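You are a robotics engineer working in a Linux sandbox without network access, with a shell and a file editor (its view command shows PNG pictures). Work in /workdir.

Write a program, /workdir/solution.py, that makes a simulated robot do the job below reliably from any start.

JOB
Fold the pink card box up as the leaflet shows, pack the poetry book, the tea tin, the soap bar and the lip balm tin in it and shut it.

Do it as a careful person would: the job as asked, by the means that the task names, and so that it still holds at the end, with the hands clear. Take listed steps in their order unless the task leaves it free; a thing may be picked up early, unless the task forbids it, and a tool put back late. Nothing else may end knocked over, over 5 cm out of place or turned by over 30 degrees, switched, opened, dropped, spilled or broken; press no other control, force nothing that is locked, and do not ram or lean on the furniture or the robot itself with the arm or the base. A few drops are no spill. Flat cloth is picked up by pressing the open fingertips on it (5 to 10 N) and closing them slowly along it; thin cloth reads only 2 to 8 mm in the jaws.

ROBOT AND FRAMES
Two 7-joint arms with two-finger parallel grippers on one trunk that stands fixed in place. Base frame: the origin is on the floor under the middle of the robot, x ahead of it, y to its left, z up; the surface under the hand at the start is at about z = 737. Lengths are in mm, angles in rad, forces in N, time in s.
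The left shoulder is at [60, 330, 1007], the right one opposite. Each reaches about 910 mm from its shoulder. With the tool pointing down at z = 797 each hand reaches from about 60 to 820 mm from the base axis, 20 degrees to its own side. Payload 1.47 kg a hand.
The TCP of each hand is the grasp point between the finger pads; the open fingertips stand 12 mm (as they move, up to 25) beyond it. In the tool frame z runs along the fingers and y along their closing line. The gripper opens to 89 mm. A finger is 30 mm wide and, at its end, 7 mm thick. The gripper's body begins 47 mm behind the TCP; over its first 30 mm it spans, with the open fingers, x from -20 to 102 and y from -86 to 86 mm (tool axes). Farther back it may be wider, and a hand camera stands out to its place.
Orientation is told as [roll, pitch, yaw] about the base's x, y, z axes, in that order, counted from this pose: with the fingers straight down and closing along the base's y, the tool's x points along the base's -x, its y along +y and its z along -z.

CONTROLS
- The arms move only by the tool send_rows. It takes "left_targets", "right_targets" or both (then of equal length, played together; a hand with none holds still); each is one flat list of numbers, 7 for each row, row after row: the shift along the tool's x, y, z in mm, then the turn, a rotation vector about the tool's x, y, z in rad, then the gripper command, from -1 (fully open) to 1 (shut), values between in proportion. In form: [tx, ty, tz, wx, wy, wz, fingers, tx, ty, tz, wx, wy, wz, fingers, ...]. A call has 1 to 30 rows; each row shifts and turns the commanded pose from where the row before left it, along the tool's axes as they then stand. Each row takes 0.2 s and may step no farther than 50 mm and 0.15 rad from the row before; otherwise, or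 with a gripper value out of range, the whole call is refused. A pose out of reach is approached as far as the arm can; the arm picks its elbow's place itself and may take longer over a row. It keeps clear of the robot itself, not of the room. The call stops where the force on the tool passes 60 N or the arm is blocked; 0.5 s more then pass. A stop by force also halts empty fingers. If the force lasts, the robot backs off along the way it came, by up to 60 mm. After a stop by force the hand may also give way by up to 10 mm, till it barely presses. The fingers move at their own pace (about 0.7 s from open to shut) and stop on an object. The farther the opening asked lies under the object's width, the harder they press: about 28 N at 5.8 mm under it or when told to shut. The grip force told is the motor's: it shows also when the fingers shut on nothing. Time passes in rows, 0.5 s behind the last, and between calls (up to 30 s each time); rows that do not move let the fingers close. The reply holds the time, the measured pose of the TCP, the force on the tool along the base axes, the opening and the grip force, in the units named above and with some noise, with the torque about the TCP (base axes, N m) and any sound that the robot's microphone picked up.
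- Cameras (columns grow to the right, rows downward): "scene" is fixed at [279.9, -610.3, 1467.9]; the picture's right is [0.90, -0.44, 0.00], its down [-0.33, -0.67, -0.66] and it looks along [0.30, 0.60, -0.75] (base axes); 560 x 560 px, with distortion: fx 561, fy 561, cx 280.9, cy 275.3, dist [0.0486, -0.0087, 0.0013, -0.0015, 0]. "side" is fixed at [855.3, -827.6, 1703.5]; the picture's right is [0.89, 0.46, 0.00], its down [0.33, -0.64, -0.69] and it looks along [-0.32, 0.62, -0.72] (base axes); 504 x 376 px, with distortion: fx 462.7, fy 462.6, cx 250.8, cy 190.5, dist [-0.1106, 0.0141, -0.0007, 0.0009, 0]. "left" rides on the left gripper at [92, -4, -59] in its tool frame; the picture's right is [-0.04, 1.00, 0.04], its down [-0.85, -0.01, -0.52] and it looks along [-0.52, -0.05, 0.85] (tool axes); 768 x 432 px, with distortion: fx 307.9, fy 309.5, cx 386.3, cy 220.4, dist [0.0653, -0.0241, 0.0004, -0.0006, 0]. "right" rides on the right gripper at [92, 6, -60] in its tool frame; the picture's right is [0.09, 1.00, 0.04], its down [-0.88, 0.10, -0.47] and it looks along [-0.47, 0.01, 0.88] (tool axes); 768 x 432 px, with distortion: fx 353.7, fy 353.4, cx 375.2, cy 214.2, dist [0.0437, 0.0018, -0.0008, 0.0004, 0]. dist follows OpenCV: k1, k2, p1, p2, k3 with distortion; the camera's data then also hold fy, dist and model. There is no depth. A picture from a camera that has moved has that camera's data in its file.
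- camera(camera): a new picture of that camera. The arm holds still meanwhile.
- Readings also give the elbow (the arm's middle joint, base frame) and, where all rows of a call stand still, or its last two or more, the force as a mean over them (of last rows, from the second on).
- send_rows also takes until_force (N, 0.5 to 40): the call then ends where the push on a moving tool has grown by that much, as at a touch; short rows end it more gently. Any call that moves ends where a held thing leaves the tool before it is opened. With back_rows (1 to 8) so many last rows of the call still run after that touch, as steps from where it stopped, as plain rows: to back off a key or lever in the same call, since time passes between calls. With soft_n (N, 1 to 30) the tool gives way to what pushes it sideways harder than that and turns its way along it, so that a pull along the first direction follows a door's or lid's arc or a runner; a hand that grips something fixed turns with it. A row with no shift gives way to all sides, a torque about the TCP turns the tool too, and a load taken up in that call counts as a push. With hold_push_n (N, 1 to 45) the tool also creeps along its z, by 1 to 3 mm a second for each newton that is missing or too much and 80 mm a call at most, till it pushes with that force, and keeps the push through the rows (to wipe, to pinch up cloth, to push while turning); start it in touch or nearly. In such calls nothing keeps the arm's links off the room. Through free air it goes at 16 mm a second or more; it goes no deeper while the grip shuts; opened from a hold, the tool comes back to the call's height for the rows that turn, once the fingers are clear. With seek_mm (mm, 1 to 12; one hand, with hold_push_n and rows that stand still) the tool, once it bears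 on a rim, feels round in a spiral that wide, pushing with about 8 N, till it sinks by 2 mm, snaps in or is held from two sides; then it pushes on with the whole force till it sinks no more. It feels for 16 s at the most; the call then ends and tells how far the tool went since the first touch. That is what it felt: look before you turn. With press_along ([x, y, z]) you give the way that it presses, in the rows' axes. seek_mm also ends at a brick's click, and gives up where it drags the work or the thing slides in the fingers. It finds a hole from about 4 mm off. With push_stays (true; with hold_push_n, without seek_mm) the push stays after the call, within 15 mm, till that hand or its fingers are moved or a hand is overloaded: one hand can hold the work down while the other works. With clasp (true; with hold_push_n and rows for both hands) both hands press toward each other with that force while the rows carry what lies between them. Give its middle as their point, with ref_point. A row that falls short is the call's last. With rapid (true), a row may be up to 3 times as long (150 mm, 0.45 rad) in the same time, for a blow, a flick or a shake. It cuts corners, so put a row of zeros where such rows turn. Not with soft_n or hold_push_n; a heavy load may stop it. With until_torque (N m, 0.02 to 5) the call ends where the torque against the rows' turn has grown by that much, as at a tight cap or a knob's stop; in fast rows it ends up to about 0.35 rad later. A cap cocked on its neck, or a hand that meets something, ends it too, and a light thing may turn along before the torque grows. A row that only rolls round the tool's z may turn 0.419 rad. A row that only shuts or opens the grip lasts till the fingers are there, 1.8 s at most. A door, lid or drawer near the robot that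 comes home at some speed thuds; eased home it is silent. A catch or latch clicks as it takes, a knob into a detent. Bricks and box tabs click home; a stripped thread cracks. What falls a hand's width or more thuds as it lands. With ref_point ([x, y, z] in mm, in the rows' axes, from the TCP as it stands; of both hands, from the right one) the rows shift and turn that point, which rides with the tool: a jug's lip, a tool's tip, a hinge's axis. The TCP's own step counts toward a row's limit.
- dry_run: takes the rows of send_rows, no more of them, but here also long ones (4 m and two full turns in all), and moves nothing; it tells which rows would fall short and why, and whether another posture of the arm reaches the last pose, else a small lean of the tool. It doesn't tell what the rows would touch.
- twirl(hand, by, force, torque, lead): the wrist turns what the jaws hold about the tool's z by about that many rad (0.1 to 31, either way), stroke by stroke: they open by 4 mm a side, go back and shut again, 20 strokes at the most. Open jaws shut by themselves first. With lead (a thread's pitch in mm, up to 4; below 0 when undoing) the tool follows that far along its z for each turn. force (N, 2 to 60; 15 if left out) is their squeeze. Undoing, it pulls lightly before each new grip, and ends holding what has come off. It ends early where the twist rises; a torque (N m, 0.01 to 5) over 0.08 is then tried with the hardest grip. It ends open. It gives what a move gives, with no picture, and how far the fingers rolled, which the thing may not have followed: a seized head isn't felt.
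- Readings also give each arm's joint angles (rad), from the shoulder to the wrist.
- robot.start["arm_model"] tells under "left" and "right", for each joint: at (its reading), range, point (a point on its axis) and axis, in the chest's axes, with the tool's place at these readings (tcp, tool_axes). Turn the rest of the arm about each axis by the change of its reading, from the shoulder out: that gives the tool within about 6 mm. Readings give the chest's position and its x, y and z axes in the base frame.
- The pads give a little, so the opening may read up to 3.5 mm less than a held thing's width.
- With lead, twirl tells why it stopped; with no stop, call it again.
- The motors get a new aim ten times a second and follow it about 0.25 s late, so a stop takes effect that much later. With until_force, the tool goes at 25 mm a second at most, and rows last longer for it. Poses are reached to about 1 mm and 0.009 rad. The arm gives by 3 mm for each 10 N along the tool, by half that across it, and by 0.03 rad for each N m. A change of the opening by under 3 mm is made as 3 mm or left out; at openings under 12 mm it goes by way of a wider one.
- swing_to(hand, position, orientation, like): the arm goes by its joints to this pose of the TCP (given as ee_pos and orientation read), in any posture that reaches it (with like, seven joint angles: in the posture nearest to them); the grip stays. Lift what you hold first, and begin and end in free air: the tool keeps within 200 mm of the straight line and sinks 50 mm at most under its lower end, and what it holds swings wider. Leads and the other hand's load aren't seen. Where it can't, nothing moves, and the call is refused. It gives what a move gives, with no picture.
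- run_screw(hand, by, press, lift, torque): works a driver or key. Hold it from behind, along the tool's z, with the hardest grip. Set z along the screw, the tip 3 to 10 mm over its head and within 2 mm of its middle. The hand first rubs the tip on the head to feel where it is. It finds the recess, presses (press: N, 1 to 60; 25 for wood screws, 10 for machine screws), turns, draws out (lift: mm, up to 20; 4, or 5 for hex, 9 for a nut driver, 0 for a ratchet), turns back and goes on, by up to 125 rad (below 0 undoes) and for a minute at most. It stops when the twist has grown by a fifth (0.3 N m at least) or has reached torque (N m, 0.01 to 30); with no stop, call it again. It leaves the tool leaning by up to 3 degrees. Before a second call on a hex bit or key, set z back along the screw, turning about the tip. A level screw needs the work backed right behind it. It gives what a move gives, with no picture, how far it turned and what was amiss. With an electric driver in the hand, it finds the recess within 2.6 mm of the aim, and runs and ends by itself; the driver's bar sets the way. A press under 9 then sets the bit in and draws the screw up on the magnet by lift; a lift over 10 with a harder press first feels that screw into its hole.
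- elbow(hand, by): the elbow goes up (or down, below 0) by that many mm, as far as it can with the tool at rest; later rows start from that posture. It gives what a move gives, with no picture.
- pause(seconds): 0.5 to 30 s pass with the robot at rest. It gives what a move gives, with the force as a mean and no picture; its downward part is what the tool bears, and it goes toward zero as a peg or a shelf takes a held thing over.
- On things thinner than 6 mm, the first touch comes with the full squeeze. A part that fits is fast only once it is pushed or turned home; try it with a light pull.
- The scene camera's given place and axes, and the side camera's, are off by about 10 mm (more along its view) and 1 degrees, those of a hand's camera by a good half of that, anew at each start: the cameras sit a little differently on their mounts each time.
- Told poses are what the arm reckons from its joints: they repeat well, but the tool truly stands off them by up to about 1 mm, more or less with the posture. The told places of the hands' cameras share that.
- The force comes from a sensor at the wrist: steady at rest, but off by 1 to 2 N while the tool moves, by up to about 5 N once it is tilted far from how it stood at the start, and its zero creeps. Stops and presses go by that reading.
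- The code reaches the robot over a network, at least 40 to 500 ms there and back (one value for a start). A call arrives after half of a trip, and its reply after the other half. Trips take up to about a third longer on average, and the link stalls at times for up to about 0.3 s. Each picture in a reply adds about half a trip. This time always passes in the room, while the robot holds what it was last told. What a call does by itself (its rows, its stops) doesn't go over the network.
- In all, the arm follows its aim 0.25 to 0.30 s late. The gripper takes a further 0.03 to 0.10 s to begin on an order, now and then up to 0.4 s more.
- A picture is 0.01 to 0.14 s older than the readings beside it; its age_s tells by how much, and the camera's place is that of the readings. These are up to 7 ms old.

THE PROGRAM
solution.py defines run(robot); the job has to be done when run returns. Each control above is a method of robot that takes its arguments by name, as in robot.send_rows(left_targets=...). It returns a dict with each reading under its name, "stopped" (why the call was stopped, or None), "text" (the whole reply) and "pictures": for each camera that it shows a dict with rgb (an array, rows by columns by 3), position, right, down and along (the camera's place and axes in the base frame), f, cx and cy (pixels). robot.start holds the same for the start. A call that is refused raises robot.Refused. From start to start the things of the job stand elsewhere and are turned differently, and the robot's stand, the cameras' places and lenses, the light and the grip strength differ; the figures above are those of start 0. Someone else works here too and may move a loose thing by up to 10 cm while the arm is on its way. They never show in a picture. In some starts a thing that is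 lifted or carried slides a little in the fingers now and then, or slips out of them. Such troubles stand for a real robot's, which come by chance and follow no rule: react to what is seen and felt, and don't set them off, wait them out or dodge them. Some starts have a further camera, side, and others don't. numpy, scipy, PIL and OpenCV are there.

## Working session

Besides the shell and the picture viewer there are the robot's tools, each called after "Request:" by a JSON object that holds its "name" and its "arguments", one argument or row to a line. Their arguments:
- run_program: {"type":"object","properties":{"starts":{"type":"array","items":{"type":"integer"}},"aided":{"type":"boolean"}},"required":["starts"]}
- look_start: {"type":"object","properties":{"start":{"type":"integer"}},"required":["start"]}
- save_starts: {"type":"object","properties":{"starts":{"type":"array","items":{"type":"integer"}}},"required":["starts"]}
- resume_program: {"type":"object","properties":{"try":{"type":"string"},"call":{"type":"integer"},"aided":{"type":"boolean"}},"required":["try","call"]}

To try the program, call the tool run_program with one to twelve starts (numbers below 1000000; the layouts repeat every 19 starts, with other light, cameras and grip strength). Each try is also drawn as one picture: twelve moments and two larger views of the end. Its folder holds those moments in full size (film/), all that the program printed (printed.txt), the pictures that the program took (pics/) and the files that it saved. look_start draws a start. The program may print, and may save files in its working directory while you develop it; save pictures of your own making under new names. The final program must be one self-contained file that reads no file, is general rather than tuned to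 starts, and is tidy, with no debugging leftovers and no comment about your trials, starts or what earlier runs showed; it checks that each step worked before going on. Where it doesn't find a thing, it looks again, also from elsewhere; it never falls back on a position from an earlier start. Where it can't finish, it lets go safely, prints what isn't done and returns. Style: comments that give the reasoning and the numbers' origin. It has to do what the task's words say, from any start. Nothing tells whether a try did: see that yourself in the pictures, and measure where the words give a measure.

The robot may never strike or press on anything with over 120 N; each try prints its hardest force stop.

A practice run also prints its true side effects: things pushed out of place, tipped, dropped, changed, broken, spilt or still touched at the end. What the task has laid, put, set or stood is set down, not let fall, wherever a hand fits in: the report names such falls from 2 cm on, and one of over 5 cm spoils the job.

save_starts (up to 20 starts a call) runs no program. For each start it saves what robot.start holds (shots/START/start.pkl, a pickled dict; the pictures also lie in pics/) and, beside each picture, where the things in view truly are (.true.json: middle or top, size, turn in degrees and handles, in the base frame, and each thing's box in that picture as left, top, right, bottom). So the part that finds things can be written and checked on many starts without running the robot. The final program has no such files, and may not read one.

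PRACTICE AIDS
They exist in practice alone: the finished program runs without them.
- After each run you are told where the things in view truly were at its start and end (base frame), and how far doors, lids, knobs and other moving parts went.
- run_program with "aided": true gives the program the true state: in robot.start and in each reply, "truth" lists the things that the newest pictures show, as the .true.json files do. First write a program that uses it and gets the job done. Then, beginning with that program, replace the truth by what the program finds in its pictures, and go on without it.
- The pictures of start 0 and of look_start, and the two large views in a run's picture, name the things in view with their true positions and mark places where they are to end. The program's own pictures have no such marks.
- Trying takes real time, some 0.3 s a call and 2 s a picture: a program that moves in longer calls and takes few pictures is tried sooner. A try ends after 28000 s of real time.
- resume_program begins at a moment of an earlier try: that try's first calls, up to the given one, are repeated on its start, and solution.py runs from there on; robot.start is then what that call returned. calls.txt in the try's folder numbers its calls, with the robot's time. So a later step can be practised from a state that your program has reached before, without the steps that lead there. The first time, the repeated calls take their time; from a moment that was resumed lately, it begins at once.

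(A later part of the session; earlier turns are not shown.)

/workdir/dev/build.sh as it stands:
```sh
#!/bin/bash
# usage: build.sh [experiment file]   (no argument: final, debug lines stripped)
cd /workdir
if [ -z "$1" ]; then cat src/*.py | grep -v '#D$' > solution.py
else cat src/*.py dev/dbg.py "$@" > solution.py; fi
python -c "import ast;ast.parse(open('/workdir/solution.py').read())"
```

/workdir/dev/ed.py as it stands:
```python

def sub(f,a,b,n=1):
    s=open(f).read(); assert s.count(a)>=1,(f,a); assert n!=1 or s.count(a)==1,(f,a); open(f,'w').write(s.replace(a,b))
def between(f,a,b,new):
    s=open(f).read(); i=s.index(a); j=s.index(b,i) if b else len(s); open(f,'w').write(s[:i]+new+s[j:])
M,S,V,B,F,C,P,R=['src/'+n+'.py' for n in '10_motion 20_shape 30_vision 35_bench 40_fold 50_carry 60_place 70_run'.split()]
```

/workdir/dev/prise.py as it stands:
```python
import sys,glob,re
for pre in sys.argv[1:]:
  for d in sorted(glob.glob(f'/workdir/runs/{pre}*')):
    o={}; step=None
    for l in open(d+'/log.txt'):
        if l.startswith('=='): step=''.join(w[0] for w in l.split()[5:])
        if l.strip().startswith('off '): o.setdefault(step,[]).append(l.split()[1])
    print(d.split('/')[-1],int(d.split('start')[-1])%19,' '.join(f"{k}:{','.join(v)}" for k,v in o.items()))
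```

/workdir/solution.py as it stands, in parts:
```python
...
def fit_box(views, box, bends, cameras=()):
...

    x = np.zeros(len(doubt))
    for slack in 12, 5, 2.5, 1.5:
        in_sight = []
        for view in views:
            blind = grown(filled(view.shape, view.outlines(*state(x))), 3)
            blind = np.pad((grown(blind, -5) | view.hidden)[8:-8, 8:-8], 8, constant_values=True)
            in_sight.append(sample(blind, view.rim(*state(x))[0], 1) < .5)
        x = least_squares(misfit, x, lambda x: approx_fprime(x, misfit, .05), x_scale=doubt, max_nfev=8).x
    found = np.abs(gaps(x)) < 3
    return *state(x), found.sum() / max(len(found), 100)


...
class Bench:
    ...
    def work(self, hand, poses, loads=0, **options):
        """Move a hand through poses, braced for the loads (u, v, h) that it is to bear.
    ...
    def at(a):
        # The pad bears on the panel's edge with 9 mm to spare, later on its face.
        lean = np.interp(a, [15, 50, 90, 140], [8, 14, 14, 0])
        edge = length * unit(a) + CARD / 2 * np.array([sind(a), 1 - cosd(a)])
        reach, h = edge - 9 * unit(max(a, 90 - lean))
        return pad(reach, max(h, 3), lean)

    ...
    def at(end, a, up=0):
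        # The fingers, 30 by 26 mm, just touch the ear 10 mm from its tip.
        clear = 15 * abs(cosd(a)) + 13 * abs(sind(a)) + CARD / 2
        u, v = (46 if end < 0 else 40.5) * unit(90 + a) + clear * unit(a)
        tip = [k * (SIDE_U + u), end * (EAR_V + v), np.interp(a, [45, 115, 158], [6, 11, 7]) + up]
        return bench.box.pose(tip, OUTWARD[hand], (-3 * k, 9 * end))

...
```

```bash
cd /workdir && cat src/40_fold.py
```

```text
# ----------------------------------------------------------------------------
# Folding: one hand pins the blank to the table, the other one bends a panel
# ----------------------------------------------------------------------------

def pad_poses(bench, crease, out, heading):
    """Poses for a finger's pad that faces a crease from the direction `out`."""
    def pose(reach, h, lean=8):
        tip = [*(crease + reach * unit(out)), h]
        return bench.box.pose(tip, heading, lean * unit(out), PAD_OPENING, unit(out))
    return pose


def prise(bench, hand, pad, out, length, stiff, angle=50):
    """Bend up a panel that lies flat, so that a finger gets under it afterwards.

    No finger fits under flat card. So the pad's lower edge pushes on the card's
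    edge, toward the crease, and takes it up by friction. `stiff` is the force
    that bends the panel; with a friction of 0.4 to 0.9, the push has to be up to three
    times that. Bent by 50 degrees, the panel stays up by about 20.
    """
    arms, seen, pin = bench.arms, bench.box, bench.pins[OTHER[hand]]
    way, up = np.array([*unit(out), 0]), np.array([0, 0, 1])
    arc = np.array([2, 4, 6, 9, 12, 16, 22, *range(30, angle + 1, 10)])
    radial = np.outer(cosd(arc), way) + np.outer(sind(arc), up)
    rising = np.outer(-sind(arc), way) + np.outer(cosd(arc), up)
    skim = 5  # the force with which the finger is to bear on the table as it comes in
    for push, down in (stiff + 8, 5), (stiff + 11, 5), (stiff + 14, 8), (stiff + 14, 5):
        # The pin holds by friction on both faces of the card, 0.4 together at the least.
        # Past about 45 N, its arm gives so far that it counts as blocked.
        bench.pins[OTHER[hand]] = pin[0], np.clip(push / .36, pin[1], 41)
        bench.box = seen
        bench.fly({hand: pad(length + 7, 12)})
        unloaded = arms.force(hand)
        bench.work(hand, [pad(length + 7, 0), pad(length, 0), pad(length, 0)],
                   [skim * up, skim * up + 2 * way, max(skim, down) * up + push * way],
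                   step=3, settle=1)
        dbg.show(bench, 'in', hand)  #D
        # The pad now tells where the edge is, better than the camera did.
        outward, felt = seen.axes @ way, arms.measured(hand)
        off = (felt.pos - pad(length, 0).pos) @ outward + (felt.width - PAD_OPENING) / 2
        dbg.log('   off', round(off, 1))  #D
        bench.box = shifted(seen, np.clip(off, -4, 1) * outward)
        bench.work(hand, [pad(length * cosd(a), 1 + length * sind(a)) for a in arc],
                   push * radial - stiff * np.minimum(arc / 16, 1)[:, None] * rising,
                   step=2.5, settle=1)
        dbg.show(bench, 'lifted', hand)  #D
        held = np.linalg.norm(arms.force(hand) - unloaded) > .7 * stiff
        bench.pins[OTHER[hand]] = pin
        bench.work(hand, pad(length + 4, length * sind(angle)), step=8)
        if held:
            return
        if off > 0:  # the pad may have caught on the table's own edge
            skim = -3
        elif off < -4:  # it has passed over the card
            skim = min(skim + 6, 12)
    raise Unfinished('a panel does not come up from the table')


def fold_panel(bench, hand, pad, out, length, stiff, angle):
    """Push a raised panel over to `angle` and keep it there till the crease has set."""
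    def at(a):
        # The pad bears on the panel's edge with 9 mm to spare, later on its face.
        lean = np.interp(a, [15, 50, 90, 140], [8, 14, 14, 0])
        edge = length * unit(a) + CARD / 2 * np.array([sind(a), 1 - cosd(a)])
        reach, h = edge - 9 * unit(max(a, 90 - lean))
        return pad(reach, max(h, 3), lean)

    arc = np.linspace(15, angle, 12)
    loads = [stiff * np.array([*(sind(a) * unit(out)), max(-cosd(a), 0)]) for a in arc]
    bench.fly({hand: pad(length + 4, .7 * length)})
    bench.work(hand, pad(length + 4, 3), step=5)
    bench.work(hand, [at(a) for a in arc], loads, step=6)
    bench.arms.wait(6)
    dbg.show(bench, 'over', hand)  #D
    bench.work(hand, [at(a) for a in np.linspace(angle, angle / 2, 4)] + [pad(.8 * length, 70)], step=12)
    bench.withdraw(hands=[hand])


def fold_side(bench, hand):
    """Card springs back by 40 % of its bend, so a side goes far over to stay upright."""
    k, out = SIGN[hand], OUTWARD[hand]
    pad = pad_poses(bench, (k * SIDE_U, 0), out, 90)
    bench.pin(OTHER[hand], (-55 * k, 0), 90, (-12 * k, 0), lambda: pad(WALL + 7, 160))
    if bench.bends.get(hand + ' side', 0) < 15:
        prise(bench, hand, pad, out, WALL, 2.7)
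    fold_panel(bench, hand, pad, out, WALL, 2.7, 158)
    # On the way over, its ears meet the card below and get bent outward.
    bench.stand_back([hand])
    bench.locate({hand + ' side': 88, hand + ' front ear': -25, hand + ' back ear': -25})


def fold_ears(bench, hand):
    """Sweep both ears of a side inward with the shut fingers, and as far over.

    The hand leans back and pushes low down: higher up it would lever the side
    inward, and the ear's tip would dip into the slot in the floor.
    """
    k = SIGN[hand]

    def at(end, a, up=0):
        # The fingers, 30 by 26 mm, just touch the ear 10 mm from its tip.
        clear = 15 * abs(cosd(a)) + 13 * abs(sind(a)) + CARD / 2
        u, v = (46 if end < 0 else 40.5) * unit(90 + a) + clear * unit(a)
        tip = [k * (SIDE_U + u), end * (EAR_V + v), np.interp(a, [45, 115, 158], [6, 11, 7]) + up]
        return bench.box.pose(tip, OUTWARD[hand], (-3 * k, 9 * end))

    def sweep(end, name):
        """False if the ear has caught, as the whole box then turns instead."""
        bench.pin(OTHER[hand], (-42 * k, 12), 90, (-18 * k, 15), lambda: at(-1, -58, 150))
        place = bench.box
        bench.fly({hand: at(end, -58, 64)})
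        bench.work(hand, at(end, -58, 8), step=20)
        bench.work(hand, [at(end, a) for a in np.linspace(-55, 158, 15)], step=8)
        bench.arms.wait(3)
        dbg.show(bench, 'ear', hand)  #D
        bench.work(hand, [at(end, a) for a in (135, 110, 90, 72)] + [at(end, 72, 60)], step=14)
        bench.fly({hand: bench.box.pose([120 * k, 0, 160], OUTWARD[hand])})
        bench.locate({name: 87})
        return bench.lies_at(place)

    for end, name in (-1, hand + ' front ear'), (1, hand + ' back ear'):
        if not any(sweep(end, name) for _ in range(3)):
            raise Unfinished(f'the {name} catches on the way in')


def fold_front_wall(bench, hand):
    """Raise the front wall, with the inner wall still standing on top of it."""
    k = SIGN[hand]
    pad = pad_poses(bench, (18 * k, -WALL_V), 270, OUTWARD[hand])
    bench.pin(OTHER[hand], (-42 * k, 12), 90, (-18 * k, 15), lambda: pad(100, 160))
    bench.fly({hand: pad(100, 80)})
    # Friction first kinks the strip at its double crease, 47 mm from the edge;
    # the push is nearly in line with the pin, so the blank does not turn.
    if bench.bends.get('front wall', 0) < 10 and bench.bends.get('wall top', 0) < 10:
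        prise(bench, hand, pad_poses(bench, (-20 * k, -99), 270, OUTWARD[hand]), 270, 47, 4.5, 60)
    bench.work(hand, [pad(100, 25), pad(100, 10)], step=12)
    bench.work(hand, pad(100, 3), step=4)
    bench.work(hand, [pad(*p) for p in ((84, 3), (80, 13), (76, 25), (69, 38), (58, 52))], step=5)
    bench.work(hand, [pad(*p, 10) for p in ((38, 65), (15, 74), (-8, 76), (-19, 75))], step=8)
    bench.arms.wait(2)
    dbg.show(bench, 'step4', hand)  #D
    bench.work(hand, [pad(10, 74, 10), pad(40, 66, 15), pad(60, 66, 15), pad(60, 100, 15)], step=15)
    bench.fly({hand: bench.box.pose([120 * k, -40, 160], OUTWARD[hand])})


def roll_inner_wall(bench, hand):
    """Roll the inner wall over the ears and keep it down by pinning the floor before it."""
    k = SIGN[hand]

    def at(wall, bend, press=5, beyond=0):
        """The fingers on the inner wall, `bend` degrees on from a front wall at `wall`."""
        slope = wall + bend - 90
        lean = np.interp(slope, [-40, 0, 110, 170], [-30, -15, -15, 5])
        along, normal = unit(90 - slope), unit(180 - slope)
        corners = np.array([(7, 0), (-7, 0), (-13, 7), (13, 7)]) @ turn([0, 0, lean])[:2, :2]
        point = (np.array([-WALL_V, CARD / 2]) + WALL * unit(180 - wall)
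                 + 7 * unit(180 - wall - min(.7 * bend, 90))
                 + (np.interp(slope, [0, 45, 90, 180], [24, 31, 33, 36]) + beyond) * along
                 + (CARD / 2 + max(-corners @ normal)) * normal)
        give = press * normal * ([1.3, .5] if press > 0 else 1)
        return bench.box.pose([22 * k, *(point - give)], OUTWARD[hand], (0, lean))

    bench.pin(OTHER[hand], (-42 * k, 12), 90, (-18 * k, 15),
              lambda: bench.box.pose([120 * k, -40, 160], OUTWARD[hand]))
    bench.fly({hand: raised(at(50, 22, -20, 45), 25)})
    bench.work(hand, [at(50, 22, -20, 45), at(50, 22, -20)])
    bench.work(hand, [at(*p) for p in ((50, 22, 0), (62, 26, 1), (76, 32, 2), (84, 40, 3), (85, 50))], step=6)
    bench.work(hand, [at(*p) for p in ((85, 65), (85, 80), (85, 95), (86, 110), (87, 125),
                                       (88, 140), (89, 155), (90, 166))], step=3)
    dbg.show(bench, 'rolled', hand)  #D
    bench.press(hand, (22 * k, -23), OUTWARD[hand], (8 * k, 0), 20)
    for _ in range(3):
        if not bench.arms.clicked:
            latch_inner_wall(bench, (OTHER[hand], hand))
    bench.stand_back()


def on_front_wall(bench, hand, width, h, outside):
    """The pose for jaws astride the front wall, with the front finger's pad at v = `outside`."""
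    k = SIGN[hand]
    return bench.box.pose([60 * k, outside + max(width, 10) / 2, h], OUTWARD[hand], (14 * k, 0), width)


def latch_inner_wall(bench, hands):
    """Pinch the double wall flat, which runs the tabs over their slots, and press them home.

    The hands take turns, so that one of them always keeps the wall from springing open.
    """
    arms = bench.arms

    def flat():
        return arms.measured(hands[0]).width < 3.5 * CARD  # wall, ear and inner wall

    for hand in hands:
        at = partial(on_front_wall, bench, hand)
        bench.withdraw(70, [hand])
        bench.fly({hand: at(50, 75, -68)})
        bench.work(hand, at(50, 15, -68), step=12)
        closing = [at(width, 9, -58) for width in (36, 28, 22, 16, 10, 0)]
        bench.work(hand, [at(50, 9, -68)] + closing, step=3, settle=3)
        dbg.show(bench, f"pinch g{arms.reply[hand + '_grasp_force']}", hand)  #D
    # The tabs scrape over the floor so hard that it may take both grippers some seconds.
    for _ in range(6):
        if not flat():
            arms.wait(3)
            dbg.show(bench, 'CREEP', hands[0])  #D
    if not flat():
        raise Unfinished('the inner wall does not lie against the front wall')
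    middles = {hand: bench.box.local(arms.tip(hand))[1] for hand in hands}  # of the double wall
    arms.move({hand: on_front_wall(bench, hand, 28, 9, v - 14) for hand, v in middles.items()}, settle=3)
    for hand, v in middles.items():
        at, k = partial(on_front_wall, bench, hand), SIGN[hand]
        bench.work(hand, at(28, 62, v - 14), step=14)
        if not (arms.clicked and bench.pins):
            bench.work(hand, at(0, 62, v - 3), settle=3)
            bench.press(hand, (60 * k, v + 3), OUTWARD[hand], (14 * k, 0), 32, WALL + CARD)


def side_grip(bench, hand, tilt, width, off=0):
    """The pose for gripping a side wall with the tray tipped up about its back crease."""
    front, up = np.array([38, 22.5]) + off * unit(48)
    v, h = front * unit(180 - tilt) + up * unit(90 - tilt)
    return bench.box.pose([SIGN[hand] * SIDE_U, WALL_V + v, CARD / 2 + h], 90,
                          (0, min(tilt, 88) - 42), width)


def grip_side(bench, hand, tilt):
    bench.fly({hand: side_grip(bench, hand, tilt, 34, 80)})
    bench.work(hand, side_grip(bench, hand, tilt, 34), step=14)
    bench.work(hand, side_grip(bench, hand, tilt, 0), settle=3)
    dbg.show(bench, 'grip', hand)  #D
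    if not 1 < bench.arms.measured(hand).width < 2 * CARD:
        raise Unfinished('the side wall is not between the fingers')


def release_side(bench, hand, tilt):
    bench.work(hand, side_grip(bench, hand, tilt, 30), settle=3)
    bench.work(hand, side_grip(bench, hand, tilt, 30, 85), step=20)


def fold_back_wall(bench, hand):
    """Fold the back crease by tipping the tray up while the lid stays on the table.

    The crease springs back to about 45 degrees, where the box rests on its lid.
    That leaves the lid's wings and flap flat, to be folded like the sides.
    """
    k = SIGN[hand]
    bench.pin(OTHER[hand], (-50 * k, WING_V), 90, (-12 * k, 9),
              lambda: bench.box.pose([150 * k, 40, 160]))
    grip_side(bench, hand, 0)
    arc = [*range(10, 90, 10), 87, 92]
    bench.work(hand, [side_grip(bench, hand, a, 0) for a in arc],
               [[0, *7 * unit(210 - a)] for a in arc], step=5, spin=3, settle=1)
    dbg.show(bench, 'up', hand)  #D
    bench.arms.wait(6)
    bench.work(hand, [side_grip(bench, hand, a, 0) for a in (80, 65, 50)], step=5, spin=4)
    release_side(bench, hand, 50)
    bench.fly({hand: bench.box.pose([160 * k, 60, 160], 90 - 45 * k)})


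def fold_wing(bench, hand):
    k, out = SIGN[hand], OUTWARD[hand]
    pad = pad_poses(bench, (k * WING_U, WING_V), out, 90)
    bench.pin(OTHER[hand], (-42 * k, 145), 90 + 25 * k, (-18 * k, 0), lambda: pad(WING + 7, 160))
    if bench.bends.get(hand + ' wing', 0) < 15:
        prise(bench, hand, pad, out, WING, 3)
    fold_panel(bench, hand, pad, out, WING, 3.5, 155)


def fold_flap(bench, hand):
    """The flap is bent just past square: its springing against the front wall keeps the lid shut."""
    k = SIGN[hand]
    middle, aside = (pad_poses(bench, (u * k, FLAP_V), 90, OUTWARD[hand]) for u in (10, 55))
    bench.pin(OTHER[hand], (-42 * k, 145), 90 + 25 * k, (-18 * k, 0), lambda: aside(0, 160))
    bench.fly({hand: middle(FLAP + 7, 70)})
    if bench.bends.get('flap', 0) < 15:
        prise(bench, hand, middle, 90, FLAP, 5.5)
    fold_panel(bench, hand, aside, 90, FLAP, 4.5, 104)


def tip_tray_down(bench, hand):
    """Tip the box from its lid back onto its floor."""
    k, tilt = SIGN[hand], bench.bends['tray']
    bench.withdraw()
    bench.fly({OTHER[hand]: bench.box.pose([-220 * k, 40, 200], OUTWARD[OTHER[hand]])})
    grip_side(bench, hand, tilt)
    bench.work(hand, [side_grip(bench, hand, a, 0) for a in np.linspace(tilt, 0, 4)],
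               step=5, spin=4, settle=1)
    release_side(bench, hand, 0)
    bench.stand_back()


def shut_lid(bench, hand):
    """One hand brings the lid over, while the other holds the tray and then tucks the flap in."""
    k, front, box = SIGN[hand], OTHER[hand], bench.box
    hinge = np.array([WALL_V, WALL + CARD / 2])

    def behind(wall, below, off=0):
        """The fingers' front edge on the lid's top corner, `below` their tips."""
        v, h = (FLAP_V - WALL_V) * unit(wall) + [WALL_V + 17 + off, CARD / 2] - below * unit(80)
        return box.pose([30 * k, v, h], 90, (0, 10))

    def on_lid(slope, reach, lean):
        """The tips' front edge on the lid, `reach` from its hinge, with the back wall upright."""
        v, h = hinge + reach * unit(180 - slope) + CARD / 2 * unit(90 - slope) + 15 * unit(-lean)
        return box.pose([30 * k, v, h], 90, (0, lean))

    def in_front(v, h, lean=8):
        return box.pose([-20 * k, v, h], 270, (0, -lean))

    def on_flap(slope, bend, off=0):
        """The tips' rear edge on the flap. It slides up the flap, so friction bears the lid."""
        way = 180 - slope + bend
        return in_front(*(hinge + LID * unit(180 - slope) + (CARD / 2 + off) * unit(way - 90)
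                          + np.interp(bend, [55, 105], [28, 22]) * unit(way) - 15 * unit(8)))

    wall = bench.bends['back wall']
    bench.withdraw(200)
    bench.fly({hand: box.pose([100 * k, -30, 200]), front: box.pose([-150 * k, -60, 150], 270)})
    bench.fly({hand: behind(wall, -60, 15), front: in_front(-66, 90, 21)})
    bench.press(front, (-20 * k, -66), 270, (0, -21), 28, WALL + CARD - 9.3)
    bench.work(hand, behind(wall, 35, 15), step=20)
    bench.work(hand, [behind(*p) for p in ((wall, 35), (60, 30), (80, 26), (98, 24))], step=10)
    dbg.show(bench, 'up', *HANDS)  #D
    way = (75, 72, 12), (66, 52, 16), (57, 34, 20), (48, 22, 25), (36, 22, 25)
    bench.work(hand, [on_lid(*p) for p in way],
               [[0, *130 / reach * unit(115 - slope)] for slope, reach, _ in way], step=5, settle=1)
    # Pressed flat on the lid over its hinge, the fingertips both pin the box and set the lid's slope.
    bench.work(hand, on_lid(30, 22, 30), [0, 1, 20], step=4, settle=1)
    dbg.show(bench, 'pinned', hand)  #D
    # Pressed so steeply, the box would shoot forward: the front hand stays before it as a stop.
    touch, _ = bench.pins.pop(front)
    bench.pins[hand] = on_lid(30, 22, 30), 20
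    bench.work(front, [touch] + [in_front(*p, 21) for p in ((-74, 38), (-73, 32), (-70, 25))], step=4)
    bench.pins[hand] = on_lid(19, 22, 19), 20
    bench.work(front, in_front(-70, 13, 21), spin=3, settle=1)
    dbg.show(bench, 'stop', *HANDS)  #D
    bench.work(front, [in_front(-110, 20, 15), on_flap(19, 52, 18)], step=12, settle=1)
    dbg.show(bench, 'free', *HANDS)  #D
    for slope, bend in (20, 58), (23, 74), (25, 90), (24, 109), (21, 109), (18, 107), (15, 105):
        if bench.arms.force(hand)[2] < 8:
            raise Unfinished('the box has slipped from under the hand on its lid')
        bench.pins[hand] = on_lid(slope, 22, slope), 20
        load = np.interp(bend, [55, 105], [0, 6]) * unit(90 - slope + bend)
        bench.work(front, on_flap(slope, bend), [0, *load], step=4, settle=1)
        if slope not in (21, 18): dbg.show(bench, f'{slope}', *HANDS)  #D
    bench.pins[hand] = on_lid(10, 22, 10), 25
    bench.work(front, on_flap(15, 105, 15), step=6)
    dbg.show(bench, 'off', *HANDS)  #D
    bench.work(front, [in_front(-72, 85), box.pose([-75 * k, -39, 85], 270, (-15 * k, -6))], step=20)
    bench.press(front, (-75 * k, -39), 270, (-15 * k, -6), 12, WALL)
    bench.arms.wait(10)
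    bench.stand_back()
```

```bash
cd /workdir && cat src/50_carry.py src/60_place.py src/70_run.py
```

```text
# ----------------------------------------------------------------------------
# Carrying the gifts
# ----------------------------------------------------------------------------

GRIP_H = 4     # the fingertips over a gift's underside
CARRY_H = 58   # a gift's underside on its way: 12 mm over the box's walls
FINGER = 16    # a finger's thickness as far up as the walls reach
ROW_END = 92   # along u; beyond it, the lid's wings come down

Grip = namedtuple('Grip', 'hand heading lean')  # heading: of the camera, in the base frame


def span(gift, heading):
    """The gift's size between the jaws."""
    return gift.size[int(abs(wrap(heading - gift.yaw, 180)) < 45)]


def grip_pose(bench, gift, grip):
    """A leaning hand, which reaches farther, leans away from its camera and not across the jaws."""
    return bench.table.pose([*gift.middle, GRIP_H + 12 * sind(grip.lean)], grip.heading,
                            -grip.lean * unit(grip.heading), span(gift, grip.heading))


def view_pose(pose, shift=20):
    """From here the camera looks steeply down on what the hand would take at `pose`."""
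    return Pose(pose.pos - pose.rot @ [shift, 0, 120], pose.rot, OPEN)


def in_box(bench, gift):
    u, v, _ = bench.box.local([*gift.middle, 0])
    return 'inner wall' in bench.bends and abs(u) < SIDE_U and abs(v) < WALL_V


def fits_for_packing(name, gift, grip):
    """There is room for fingers before and behind the row of gifts, and round the first one."""
    lengthwise = span(gift, grip.heading) == gift.size[0]
    return not grip.lean and (name == 'lip balm tin' or lengthwise != (name == 'soap bar'))


def choose_grip(bench, name, packing):
    gift, box = bench.gifts[name], bench.box
    folded = footprint(box, bench.bends) & bool(bench.bends)
    tray, free = (patch_of(box.base([(u, -45, 0), (104, -45, 0), (104, 55, 0), (u, 55, 0)]))
                  for u in (-SIDE_U, bench.taken))
    occupied = bench.gift_map(but=name) | bench.clutter | folded & ~free
    lid = folded & ~grown(tray, 15 / CELL)

    def cost(grip):
        pose = grip_pose(bench, gift, grip)
        aside = (pose.width / 2 + 12) * unit(grip.heading + 90)
        fingers = patch_of(*(rectangle(gift.middle + k * aside, grip.heading, (32, 20))
                             for k in (1, -1)))
        return (bench.strain(grip.hand, raised(pose, CARRY_H)) + 10 * grip.lean
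                + 3000 * (occupied[fingers].mean() + lid[under_camera(pose)].mean())
                + 500 * (packing and not fits_for_packing(name, gift, grip)))

    return min((Grip(hand, gift.yaw + a, lean) for hand in HANDS for lean in (0, 20, 35)
                for a in range(0, 360, 15 if name == 'lip balm tin' else 90)), key=cost)


def lower(bench, hand, pose):
    """Go down till something is touched; returns how far short of `pose` that was."""
    bench.arms.move({hand: pose}, step=4, until_force=5)
    return (bench.arms.measured(hand).pos - pose.pos)[2]


def holds(bench, hand, width):
    return abs(bench.arms.measured(hand).width - width) < 8


def look_at(bench, name, hand, pose, floor=0):
    """See closely a gift that should lie where the hand would take it at `pose`."""
    for shift in 20, -20:
        bench.fly({hand: view_pose(pose, shift)})
        views = bench.look(hand)
        seen = find_gift(views, name, bench.table.origin[2] + floor, bench.gifts[name])
        dbg.gift(bench, views, name, seen)  #D
        if seen:
            return seen
    return None


def pick_up(bench, name, packing):
    """Look closely and take a gift. Returns the grip, or None if it has to be tried anew."""
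    grip = choose_grip(bench, name, packing)
    hand, known = grip.hand, bench.gifts[name]
    dbg.log('pick', name, grip.hand, round(grip.heading), grip.lean, known.middle)  #D
    bench.straighten_arms()
    bench.step_aside(OTHER[hand])
    pose = grip_pose(bench, known, grip)
    bench.fly({hand: raised(view_pose(pose), 40)})
    seen = look_at(bench, name, hand, pose)
    bench.gifts[name] = gift = seen or bench.seek(name)
    twist = 0 if name == 'lip balm tin' else wrap(gift.yaw - known.yaw, 180)
    if not seen or np.linalg.norm(gift.middle - known.middle) > 12 or abs(twist) > 12:
        return None
    grip = grip._replace(heading=grip.heading + twist)
    pose = grip_pose(bench, gift, grip)
    opened = pose._replace(width=pose.width + (8 if in_box(bench, gift) else 16))
    bench.fly({hand: raised(opened, 50)})
    if lower(bench, hand, opened) < 4:
        bench.arms.move({hand: pose._replace(width=0)}, settle=4)
        dbg.show(bench, f'gripped {pose.width:.1f}', hand)  #D
        if holds(bench, hand, pose.width):
            bench.arms.move({hand: raised(pose._replace(width=0), CARRY_H)}, step=10)
            if holds(bench, hand, pose.width):
                return grip
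    bench.arms.move({hand: bench.arms.aim[hand]._replace(width=opened.width)}, settle=3)
    return None


def carry(bench, grip, place):
    """Bring the gift in hand over its place, round the open lid. False if it slips out."""
    hand, arms, box = grip.hand, bench.arms, bench.box
    above = raised(grip_pose(bench, place, grip), CARRY_H)
    way = [above._replace(width=0)]
    u, v, h = box.local(arms.aim[hand].pos)
    if v > WALL_V and in_box(bench, place):
        corners = box.base([(np.sign(u) * max(abs(u), 200), w, h) for w in (v, -20)])
        way = [arms.aim[hand]._replace(pos=corner) for corner in corners] + way
    for pose in way:
        if holds(bench, hand, above.width):
            bench.fly({hand: pose}, step=25)
    return holds(bench, hand, above.width)


def set_down(bench, name, grip, place, floor):
    """Set the gift in hand down at the height `floor`. False if it is lost or meets something."""
    hand, arms = grip.hand, bench.arms
    pose = grip_pose(bench, place, grip)
    if not carry(bench, grip, place):
        dbg.show(bench, 'LOST', hand)  #D
        return False
    short = lower(bench, hand, raised(pose._replace(width=0), floor - 5)) - 5
    dbg.show(bench, f'lowered {short:.1f}', hand)  #D
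    # A gift that has slid in the fingers touches a little early, one on another gift 16 mm early.
    arrived = short < 12 and holds(bench, hand, pose.width)
    if arrived:
        arms.move({hand: arms.aim[hand]._replace(width=arms.measured(hand).width + 8)}, settle=3)
    bench.gifts[name] = place
    arms.move({hand: raised(pose, CARRY_H)._replace(width=arms.aim[hand].width)}, step=10)
    return arrived


def park(bench, name, grip, keep_clear):
    """Set the gift in hand down on the nearest free spot that is in easy reach."""
    def room(mask):
        return CELL * ndimage.distance_transform_edt(~mask)

    gift = bench.gifts[name]
    radius = np.hypot(*gift.size) / 2
    for _ in range(4):
        if not holds(bench, grip.hand, span(gift, grip.heading)):
            return
        # A finger beside the gift needs 25 mm. Only the zone to be kept clear allows no skimping.
        slack = np.min([room(bench.clutter | bench.gift_map(but=name)) - radius - 27,
                        room(~bench.top) - radius - 15, 5 * (room(keep_clear) - radius - 8),
                        685 - np.linalg.norm(GRID - SHOULDER[grip.hand][:2], axis=-1)], axis=0)
        best = np.argmin(np.linalg.norm(GRID - gift.middle, axis=-1) - 100 * np.minimum(slack, 0))
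        if slack.flat[best] < -20:
            break
        place = gift._replace(middle=GRID.reshape(-1, 2)[best].astype(float))
        dbg.log('park', name, place.middle, slack.flat[best])  #D
        if set_down(bench, name, grip, place, 0):
            return
        keep_clear = keep_clear | patch_of(rectangle(*place))
    raise Unfinished(f'there is no room to set the {name} down')


def clear_away(bench, zone):
    """Park the gifts that lie in a zone."""
    for _ in range(12):
        inside = bench.gifts_in(zone)
        if not inside:
            return
        grip = pick_up(bench, inside[0], packing=False)
        if grip:
            park(bench, inside[0], grip, zone)
    raise Unfinished('a gift is still in the way')


def slot(bench, name):
    """A gift's place in the row, which begins a finger's room from the box's left side."""
    length, width = size = bench.gifts[name].size
    spare = ROW_END - bench.taken - sum(gift.size[1] for gift in bench.gifts.values())
    gap = np.clip(spare / len(bench.gifts), 2.5, 6)
    u = max(bench.taken + gap, -SIDE_U + FINGER + 5) + width / 2
    v = max(-WALL_V + 3 * CARD + FINGER + 3 + length / 2, 2)  # a finger fits behind the front wall
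    return Gift(bench.box.base([u, v, 0])[:2], bench.box.yaw + 90, size)


def put_in(bench, name, grip):
    """Lay the gift in hand in the box, and see that it lies there clear of the lid's wings."""
    place = slot(bench, name)
    if not set_down(bench, name, grip, place, CARD):
        return False
    seen = look_at(bench, name, grip.hand, grip_pose(bench, place, grip), CARD)
    bench.stand_back()
    bench.locate()
    bench.gifts[name] = gift = seen or place
    u = bench.box.local([*gift.middle, 0])[0]
    if not in_box(bench, gift) or abs(u) + gift.size[1] / 2 > ROW_END + 5:
        return False
    bench.taken = u + bench.gifts.pop(name).size[1] / 2
    return True


def pack(bench, name):
    """A gift that can't be taken the right way round where it lies is first parked elsewhere."""
    for _ in range(8):
        grip = pick_up(bench, name, packing=True)
        if grip and fits_for_packing(name, bench.gifts[name], grip):
            heading = 270 if name == 'soap bar' else OUTWARD[OTHER[grip.hand]]
            grip = grip._replace(heading=bench.box.yaw + heading)
            if put_in(bench, name, grip):
                return
        if grip:
            park(bench, name, grip, grown(footprint(bench.box, bench.bends), 30 / CELL))
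            bench.stand_back()
            bench.locate()
    raise Unfinished(f'the {name} does not get into the box')


# ----------------------------------------------------------------------------
# Laying the blank where both hands can work on it
# ----------------------------------------------------------------------------

def both_halves(half):
    return np.array([(u, v, 0) for u, v in half] + [(-u, v, 0) for u, v in half[::-1]], float)


# The blank, the room round it that the fingers need while they fold it, and the part
# of it that is pressed on and so has to lie on the table.
BLANK = both_halves([(102, -149), (150, -90), (150, 80), (137, 175), (86, 231)])
FOLDING_ROOM = both_halves([(50, -182), (140, -125), (185, -95), (185, 90), (170, 180), (80, 262)])
BORNE = both_halves([(SIDE_U + 8, -WALL_V - 8), (SIDE_U + 8, FLAP_V)])
# Where the shut fingers stand in the outline's notches with 1 mm to spare, and the way
# out (degrees): between front ear and inner wall, and between back ear and wing.
FRONT_NOTCH, BACK_NOTCH = (120, -115, -45), (137.5, 109, 25)

Hold = namedtuple('Hold', 'notch side heading')


def choose_place(bench):
    """The place with the most reach to spare that has the floor on the table and room round it.

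    Returns it with the hand that leads: the one that works at the lid's far end.
    """
    def cost(choice):
        box, lead = choice
        k = SIGN[lead]
        spare = min(spare_reach(lead, box.pose([10 * k, 221, 30], 90, (0, 8))),  # at the flap
                    spare_reach(OTHER[lead], box.pose([-50 * k, WING_V, 30], 90, (-12 * k, 9))))
        room = patch_of(box.base(FOLDING_ROOM))
        return (np.count_nonzero(patch_of(box.base(BORNE)) & ~bench.top)
                + np.count_nonzero(room & bench.clutter)
                + 30 * np.mean(~bench.top[room]) + 6 * len(bench.gifts_in(room))
                + np.linalg.norm(box.origin - bench.box.origin) / 40
                + abs(box.origin[0] - 400) / 20 + abs(box.origin[1]) / 20 - min(spare, 45))

    # Off the middle, the box turns to face the robot, which keeps both wrists within their range.
    return min(((Frame(bench.table.base([x, y, 0]), -90 + y / 12), lead) for lead in HANDS
                for x in range(370, 481, 6) for y in range(-160, 161, 10)), key=cost)


def plan_slide(bench, goal):
    """Find where the blank has room to turn on its way to `goal`, with the fingers on the table.

    Returns the blank's frames along the way, and the area that it sweeps.
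    """
    start, end = (box.base([0, MIDDLE_V, 0]) for box in (bench.box, goal))
    yaws = bench.box.yaw, bench.box.yaw + wrap(goal.yaw - bench.box.yaw)
    clutter = grown(bench.clutter, 9 / CELL)
    off_table = CELL * ndimage.distance_transform_edt(~grown(bench.top, -12 / CELL))
    plans = []
    for shift in np.mgrid[-20:161:20, -120:121:20, 0:1].reshape(3, -1).T:
        spot = end + shift
        corners = [*start, yaws[0]], [*spot, yaws[0]], [*spot, yaws[1]], [*end, yaws[1]]
        way = [centred(row[:3], row[3]) for a, b, count in zip(corners, corners[1:], (5, 19, 5))
               for row in np.linspace(a, b, count)]
        swept = grown(patch_of(*(box.base(BLANK) for box in way)), 9 / CELL)
        fingers = cell([box.base(both_halves([BACK_NOTCH[:2]])) for box in way])
        cost = (5 * np.count_nonzero(swept & clutter) + 200 * len(bench.gifts_in(swept))
                + 100 * sample(off_table, fingers).max()
                + np.linalg.norm(shift) + np.linalg.norm(spot - start))
        plans.append((cost, way, swept))
    return min(plans, key=lambda plan: plan[0])[1:]


def notch_pose(box, hold, h, out=0):
    u, v = hold.notch[:2] + out * unit(hold.notch[2])
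    return box.pose([hold.side * u, v, h], hold.heading)


def choose_holds(bench, way):
    """A notch for each hand, on opposite sides of the blank, so that it is caged between them.

    Returns them with the part of the way that they are good for.
    """
    unsafe = ~grown(bench.top, -9 / CELL) | grown(bench.clutter | bench.gift_map(), 30 / CELL)
    choices = []
    pairs = (BACK_NOTCH, BACK_NOTCH), (BACK_NOTCH, FRONT_NOTCH), (FRONT_NOTCH, BACK_NOTCH)
    for (a, b), side, first, second in product(pairs, (1, -1), (0, 180), (0, 180)):
        holds = {'left': Hold(a, side, first), 'right': Hold(b, -side, second)}
        poses = {hand: [notch_pose(box, holds[hand], 0) for box in way] for hand in HANDS}
        left, right = (np.array([pose.pos for pose in poses[hand]]) for hand in HANDS)
        apart = (left - right)[:, 1]  # the arms have to stay side by side
        worst = np.maximum.accumulate(
            [*([bench.strain(hand, pose) for pose in poses[hand]] for hand in HANDS),
             3000 * sample(unsafe, cell([left, right])).max(axis=0),
             -5 * np.minimum(apart, 200) + 5000 * (apart < -40)], axis=1).sum(axis=0)
        choices += [(worst[last] - 100 * last, holds, way[:last + 1])
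                    for last in range(min(10, len(way) - 1), len(way))]
    return min(choices, key=lambda choice: choice[0])[1:]


def skim(hand, route):
    """The route with the fingertips pressed on the table, so that they don't ride over the card.

    Where a folded arm pushes them away from its shoulder they would chatter, so there they hover.
    """
    for a, b in zip(route, route[1:]):
        arm, leg = (a.pos - SHOULDER[hand])[:2], (b.pos - a.pos)[:2]
        chatters = np.linalg.norm(arm) < 410 and abs(wrap(bearing(leg) - bearing(arm))) < 55
        yield from (raised(pose, .8 if chatters else -2) for pose in (a, b))


def slide(bench, way):
    """Push the blank along by its edges: on its face, the fingertips would only slip."""
    holds, way = choose_holds(bench, way)
    dbg.log('holds', holds, len(way))  #D

    def poses(box, h, out=0):
        return {hand: notch_pose(box, hold, h, out) for hand, hold in holds.items()}

    bench.withdraw(160)
    bench.fly(poses(way[0], 160, 12))
    bench.locate()
    if bench.lies_at(way[0]):
        way = [bench.box] + way[1:]
        bench.fly(poses(way[0], GIFT_HEIGHT + 8, 12))
        bench.arms.settle(HANDS)
        route = [poses(way[0], 0, 12)] + [poses(box, 0) for box in way]
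        paths = {hand: list(skim(hand, [pair[hand] for pair in route])) for hand in HANDS}
        if bench.arms.move({hand: path[:2] for hand, path in paths.items()}, step=3):
            dbg.show(bench, 'slide', *HANDS)  #D
            bench.arms.move({hand: path[2:] for hand, path in paths.items()}, step=8)
        dbg.show(bench, 'slid', *HANDS)  #D
        bench.box = min(way, key=lambda box: bench.arms.miss('left', poses(box, 0)['left']))
        bench.arms.move(poses(bench.box, 6, 6), step=4)
        bench.withdraw(160)
        bench.locate()


def lay_out(bench):
    """Bring the blank to its place, parking gifts that are in its way. Returns the leading hand."""
    goal, lead = choose_place(bench)
    dbg.lead = lead  #D
    dbg.log('goal', goal.origin, round(goal.yaw), lead)  #D
    for _ in range(10):
        way, swept = plan_slide(bench, goal)
        dbg.log('way', [(way[i].origin[:2], round(way[i].yaw)) for i in (0, 5, 23, -1)], np.count_nonzero(swept & bench.clutter))  #D
        clear_away(bench, swept | patch_of(goal.base(FOLDING_ROOM)))
        bench.straighten_arms()
        if bench.lies_at(goal):
            bench.withdraw(160)
            bench.calibrate()
            return lead
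        # The wrists have room to turn by 65 degrees; then the hands take a new hold.
        slide(bench, [box for box in way if abs(wrap(box.yaw - way[0].yaw)) <= 65])
    raise Unfinished('the blank does not slide to where it can be folded')

# ----------------------------------------------------------------------------
# The job
# ----------------------------------------------------------------------------

def let_go(bench):
    """Open a hand that grips card, set a gift down where it is, and lift the hands clear."""
    arms = bench.arms
    for hand in HANDS:
        width = arms.measured(hand).width
        if hand not in bench.pins and width > arms.aim[hand].width + 1:
            if width > 25 and arms.aim[hand].width == 0:
                lower(bench, hand, raised(arms.aim[hand], -bench.table.local(arms.tip(hand))[2]))
            arms.move({hand: arms.aim[hand]._replace(width=max(width + 8, 30))}, settle=3)
    bench.withdraw(160)


def crease(bench, fold, hand, bends, slack=17):
    """Do a step of the leaflet till its creases fall short of these angles by `slack` at most."""
    ways = {name: np.sign(angle - bench.bends.get(name, 0)) for name, angle in bends.items()}
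    for _ in range(3):
        clear_away(bench, patch_of(bench.box.base(FOLDING_ROOM)))
        bench.straighten_arms()
        try:
            fold(bench, hand)
            trouble = None
        except Unfinished as error:
            trouble = error
            dbg.log('TROUBLE', error)  #D
            let_go(bench)
            bench.stand_back()
        # The outline hardly shows how the inner wall stands, but its tabs are heard.
        if fold is roll_inner_wall and bench.arms.clicked:
            bench.bends = bench.bends | bends
        bench.locate(bends)
        wrong = [name for name in bends if ways[name] * (bends[name] - bench.bends[name]) > slack]
        if fold is roll_inner_wall and not bench.arms.clicked:
            wrong = ['inner wall']
        if not wrong:
            return
        dbg.log('WRONG', wrong)  #D
    raise trouble or Unfinished(f'the {wrong[0]} does not stay folded')


def steps(lead):
    """The leaflet's steps, with the angles at which the creases come to rest."""
    other = OTHER[lead]
    for hand in lead, other:
        yield f'fold the {hand} side up', crease, fold_side, hand, {hand + ' side': 88}
    for hand in other, lead:
        yield (f'fold the {hand} ears in', crease, fold_ears, hand,
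               {hand + ' front ear': 87, hand + ' back ear': 87})
    yield ('fold the front wall up', crease, fold_front_wall, lead,
           {'front wall': 46, 'wall top': 16, 'inner wall': 6})
    yield ('roll the inner wall in', crease, roll_inner_wall, lead,
           {'front wall': 89, 'wall top': 91, 'inner wall': 88})
    yield 'fold the back wall up', crease, fold_back_wall, lead, {'tray': 46}
    for hand in other, lead:
        yield f'fold the {hand} wing', crease, fold_wing, hand, {hand + ' wing': 90}
    yield 'fold the flap', crease, fold_flap, lead, {'flap': 59}
    yield 'set the box on its floor', crease, tip_tray_down, lead, {'tray': 0, 'back wall': 44}
    for name in GIFTS:
        yield f'pack the {name}', pack, name
    yield 'shut the lid', crease, shut_lid, lead, {'back wall': 88, 'lid': 92, 'flap': 88}, 11


def run(robot):
    robot = dbg.wrap(robot)  #D
    bench = Bench(robot)
    to_do = list(steps('right'))
    try:
        bench.survey()
        to_do = list(steps(lead=lay_out(bench)))
        while to_do:
            _, step, *arguments = to_do[0]
            dbg.mark(bench, _)  #D
            step(bench, *arguments)
            del to_do[0]
        print('The box is folded, packed and shut.')
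    except (Unfinished, robot.Refused) as error:
        print(f'Gave up, as {error}. Not done: ' + ', '.join(what for what, *_ in to_do))
        with suppress(Unfinished, robot.Refused):
            let_go(bench)
    dbg.state()  #D
```

```bash
cd /workdir && python dev/prise.py 064 | head -60; dev/build.sh; grep -n "dbg" solution.py; awk 'length>105 {print FILENAME": "FNR": "length}' solution.py; wc solution.py; python -m pyflakes solution.py 2>&1 | head
```

```text
064_start1067 3 rsu:-1.6 lsu:-0.7 fwu:-6.4,-6.5,-8.6,2.0 lw:-1.1 rw:-1.5 f:-0.1
064_start1087 4 lsu:-1.2 rsu:0.1 fwu:-1.5 rw:-0.2 lw:-0.9 f:-0.9
064_start1088 5 lsu:-0.3 rsu:-1.8 fwu:2.7,0.5 rw:-1.5 lw:-0.3 f:-0.2
064_start1090 7 rsu:-0.3 lsu:-0.5 fwu:-2.6 lw:-0.7 rw:-0.2 f:0.1
064_start1092 9 lsu:-0.9 rsu:-0.9 fwu:-1.4 rw:-0.7 lw:-0.6 f:-0.9
064_start1093 10 rsu:-0.5 lsu:-1.4 fwu:-1.7 lw:-1.5 rw:0.1 f:-0.6
064_start1094 11 lsu:-0.4 rsu:-0.3 fwu:-2.0 rw:-0.8 lw:-0.8 f:-0.3
064_start1098 15 lsu:-0.5 rsu:-1.0 fwu:-0.6 rw:-0.5 lw:-0.6 f:-0.7
064_start1099 16 rsu:-1.3 lsu:-1.4 fwu:1.1 lw:-0.9 rw:-1.1 f:-1.3
064_start1105 3 lsu:-0.4 rsu:-0.5 fwu:-1.6 rw:-0.4 lw:-0.4 f:-0.7
solution.py: 560: 106
solution.py: 1067: 110
 1682 10254 79439 solution.py
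python3.13: No module named pyflakes
```

```bash
cd /workdir && cat > /tmp/p.py <<'EOF'
exec(open('/workdir/dev/ed.py').read())
sub(F, "skim = min(skim + 6, 12)", "skim = min(skim + 7, 16)")
sub(F, """    bench.work(hand, [at(*p) for p in ((50, 22, 0), (62, 26, 1), (76, 32, 2), (84, 40, 3), (85, 50))], step=6)
""", """    bench.work(hand, [at(*p) for p in ((50, 22, 0), (62, 26, 1), (76, 32, 2), (84, 40, 3),
                                       (85, 50))], step=6)
""")
sub(V, """        x = least_squares(misfit, x, lambda x: approx_fprime(x, misfit, .05), x_scale=doubt, max_nfev=8).x
""", """        x = least_squares(misfit, x, lambda x: approx_fprime(x, misfit, .05),
                          x_scale=doubt, max_nfev=8).x
""")
s=open(R).read()
open(R,'w').write('\n'+s)
EOF
python /tmp/p.py; dev/build.sh; grep -c dbg solution.py; awk 'length>100 {print FNR": "length": "$0}' solution.py; grep -n -B3 "^# -----" solution.py | head -80
python - <<'EOF'
import ast,re,collections
src=open('/workdir/solution.py').read()
t=ast.parse(src)
names=[]
for n in ast.walk(t):
    if isinstance(n,(ast.FunctionDef,ast.ClassDef)): names.append(n.name)
for n in t.body:
    if isinstance(n,ast.Assign):
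        for x in ast.walk(n.targets[0]):
            if isinstance(x,ast.Name): names.append(x.id)
    if isinstance(n,(ast.Import,ast.ImportFrom)):
        for a in n.names: names.append(a.asname or a.name)
use=collections.Counter()
for n in ast.walk(t):
    if isinstance(n,ast.Name) and isinstance(n.ctx,ast.Load): use[n.id]+=1
    if isinstance(n,ast.Attribute): use[n.attr]+=1
print('unused',[n for n in names if not use[n]])
# unused locals / args
for f in ast.walk(t):
    if isinstance(f,ast.FunctionDef):
        st={x.id for x in ast.walk(f) if isinstance(x,ast.Name) and isinstance(x.ctx,ast.Store)}|{a.arg for a in f.args.args}
        ld={x.id for x in ast.walk(f) if isinstance(x,ast.Name) and isinstance(x.ctx,ast.Load)}
        u=st-ld-{'_','self'}
        if u: print(f.name,u)
EOF
```

```text
0
25: 101: EASY_POSTURE = np.array([.3, -.3, 0, 2.1, 0, 1.3, .3])  # either arm's joints, elbow up and tool down
260: 102:                                          orientation=orientation.tolist(), like=EASY_POSTURE.tolist())
594: 103:         top, foot = (np.float32(view.ground(hull, z + GIFT_HEIGHT - down)) for down in (0, kind.skirt))
706: 102:         return [View(self.picture(hand), self.cameras[hand]).hide(other.pos + HAND_BODY @ other.rot.T)
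729: 104:         self.box, _, _ = fit_box(views, Frame([*box.origin[:2], z], box.yaw), {}, self.cameras.values())
828: 101:         if not self.arms.fly({hand: within_reach(hand, pose) for hand, pose in goals.items()}, step):
840: 101:         paths = {pinner: [arms.braced(pinner, pose, np.array([*-load[:2], press])) for load in loads]
868: 105:             return hand in self.pins and np.linalg.norm(self.box.local(self.arms.tip(hand))[:2] - uv) < 6
884: 101:         self.fly({hand: self.box.pose([170 * SIGN[hand], 40, 200], OUTWARD[hand]) for hand in hands})
905: 103:             self.fly({hand: raised(self.arms.aim[hand], max(rise, 0)) for hand, rise in rises.items()})
978: 105:     bench.work(hand, [at(a) for a in np.linspace(angle, angle / 2, 4)] + [pad(.8 * length, 70)], step=12)
1082: 103:     return bench.box.pose([60 * k, outside + max(width, 10) / 2, h], OUTWARD[hand], (14 * k, 0), width)
1109: 105:     arms.move({hand: on_front_wall(bench, hand, 28, 9, v - 14) for hand, v in middles.items()}, settle=3)
1168: 101:     """The flap is bent just past square: its springing against the front wall keeps the lid shut."""
1224: 102:     # Pressed flat on the lid over its hinge, the fingertips both pin the box and set the lid's slope.
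1229: 102:     bench.work(front, [touch] + [in_front(*p, 21) for p in ((-74, 38), (-73, 32), (-70, 25))], step=4)
1241: 101:     bench.work(front, [in_front(-72, 85), box.pose([-75 * k, -39, 85], 270, (-15 * k, -6))], step=20)
11-from scipy.optimize import approx_fprime, least_squares
12-from scipy.spatial.transform import Rotation
13-
14:# ----------------------------------------------------------------------------
15-# Geometry and motion
16:# ----------------------------------------------------------------------------
--
274-        return False
275-
276-
277:# ----------------------------------------------------------------------------
278-# The box's shape
279:# ----------------------------------------------------------------------------
--
355-            for corners, normal in fold_up(bends)]
356-
357-
358:# ----------------------------------------------------------------------------
359-# Seeing
360:# ----------------------------------------------------------------------------
--
666-    return patch_of(corners), empty
667-
668-
669:# ----------------------------------------------------------------------------
670-# The work place
671:# ----------------------------------------------------------------------------
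--
905-            self.fly({hand: raised(self.arms.aim[hand], max(rise, 0)) for hand, rise in rises.items()})
906-
907-
908:# ----------------------------------------------------------------------------
909-# Folding: one hand pins the blank to the table, the other one bends a panel
910:# ----------------------------------------------------------------------------
--
1244-    bench.stand_back()
1245-
1246-
1247:# ----------------------------------------------------------------------------
1248-# Carrying the gifts
1249:# ----------------------------------------------------------------------------
--
1461-    raise Unfinished(f'the {name} does not get into the box')
1462-
1463-
1464:# ----------------------------------------------------------------------------
1465-# Laying the blank where both hands can work on it
1466:# ----------------------------------------------------------------------------
--
1605-    raise Unfinished('the blank does not slide to where it can be folded')
1606-
1607-
1608:# ----------------------------------------------------------------------------
1609-# The job
1610:# ----------------------------------------------------------------------------
unused ['run', '__init__', '__init__', '__init__', '__init__', '__init__']
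```

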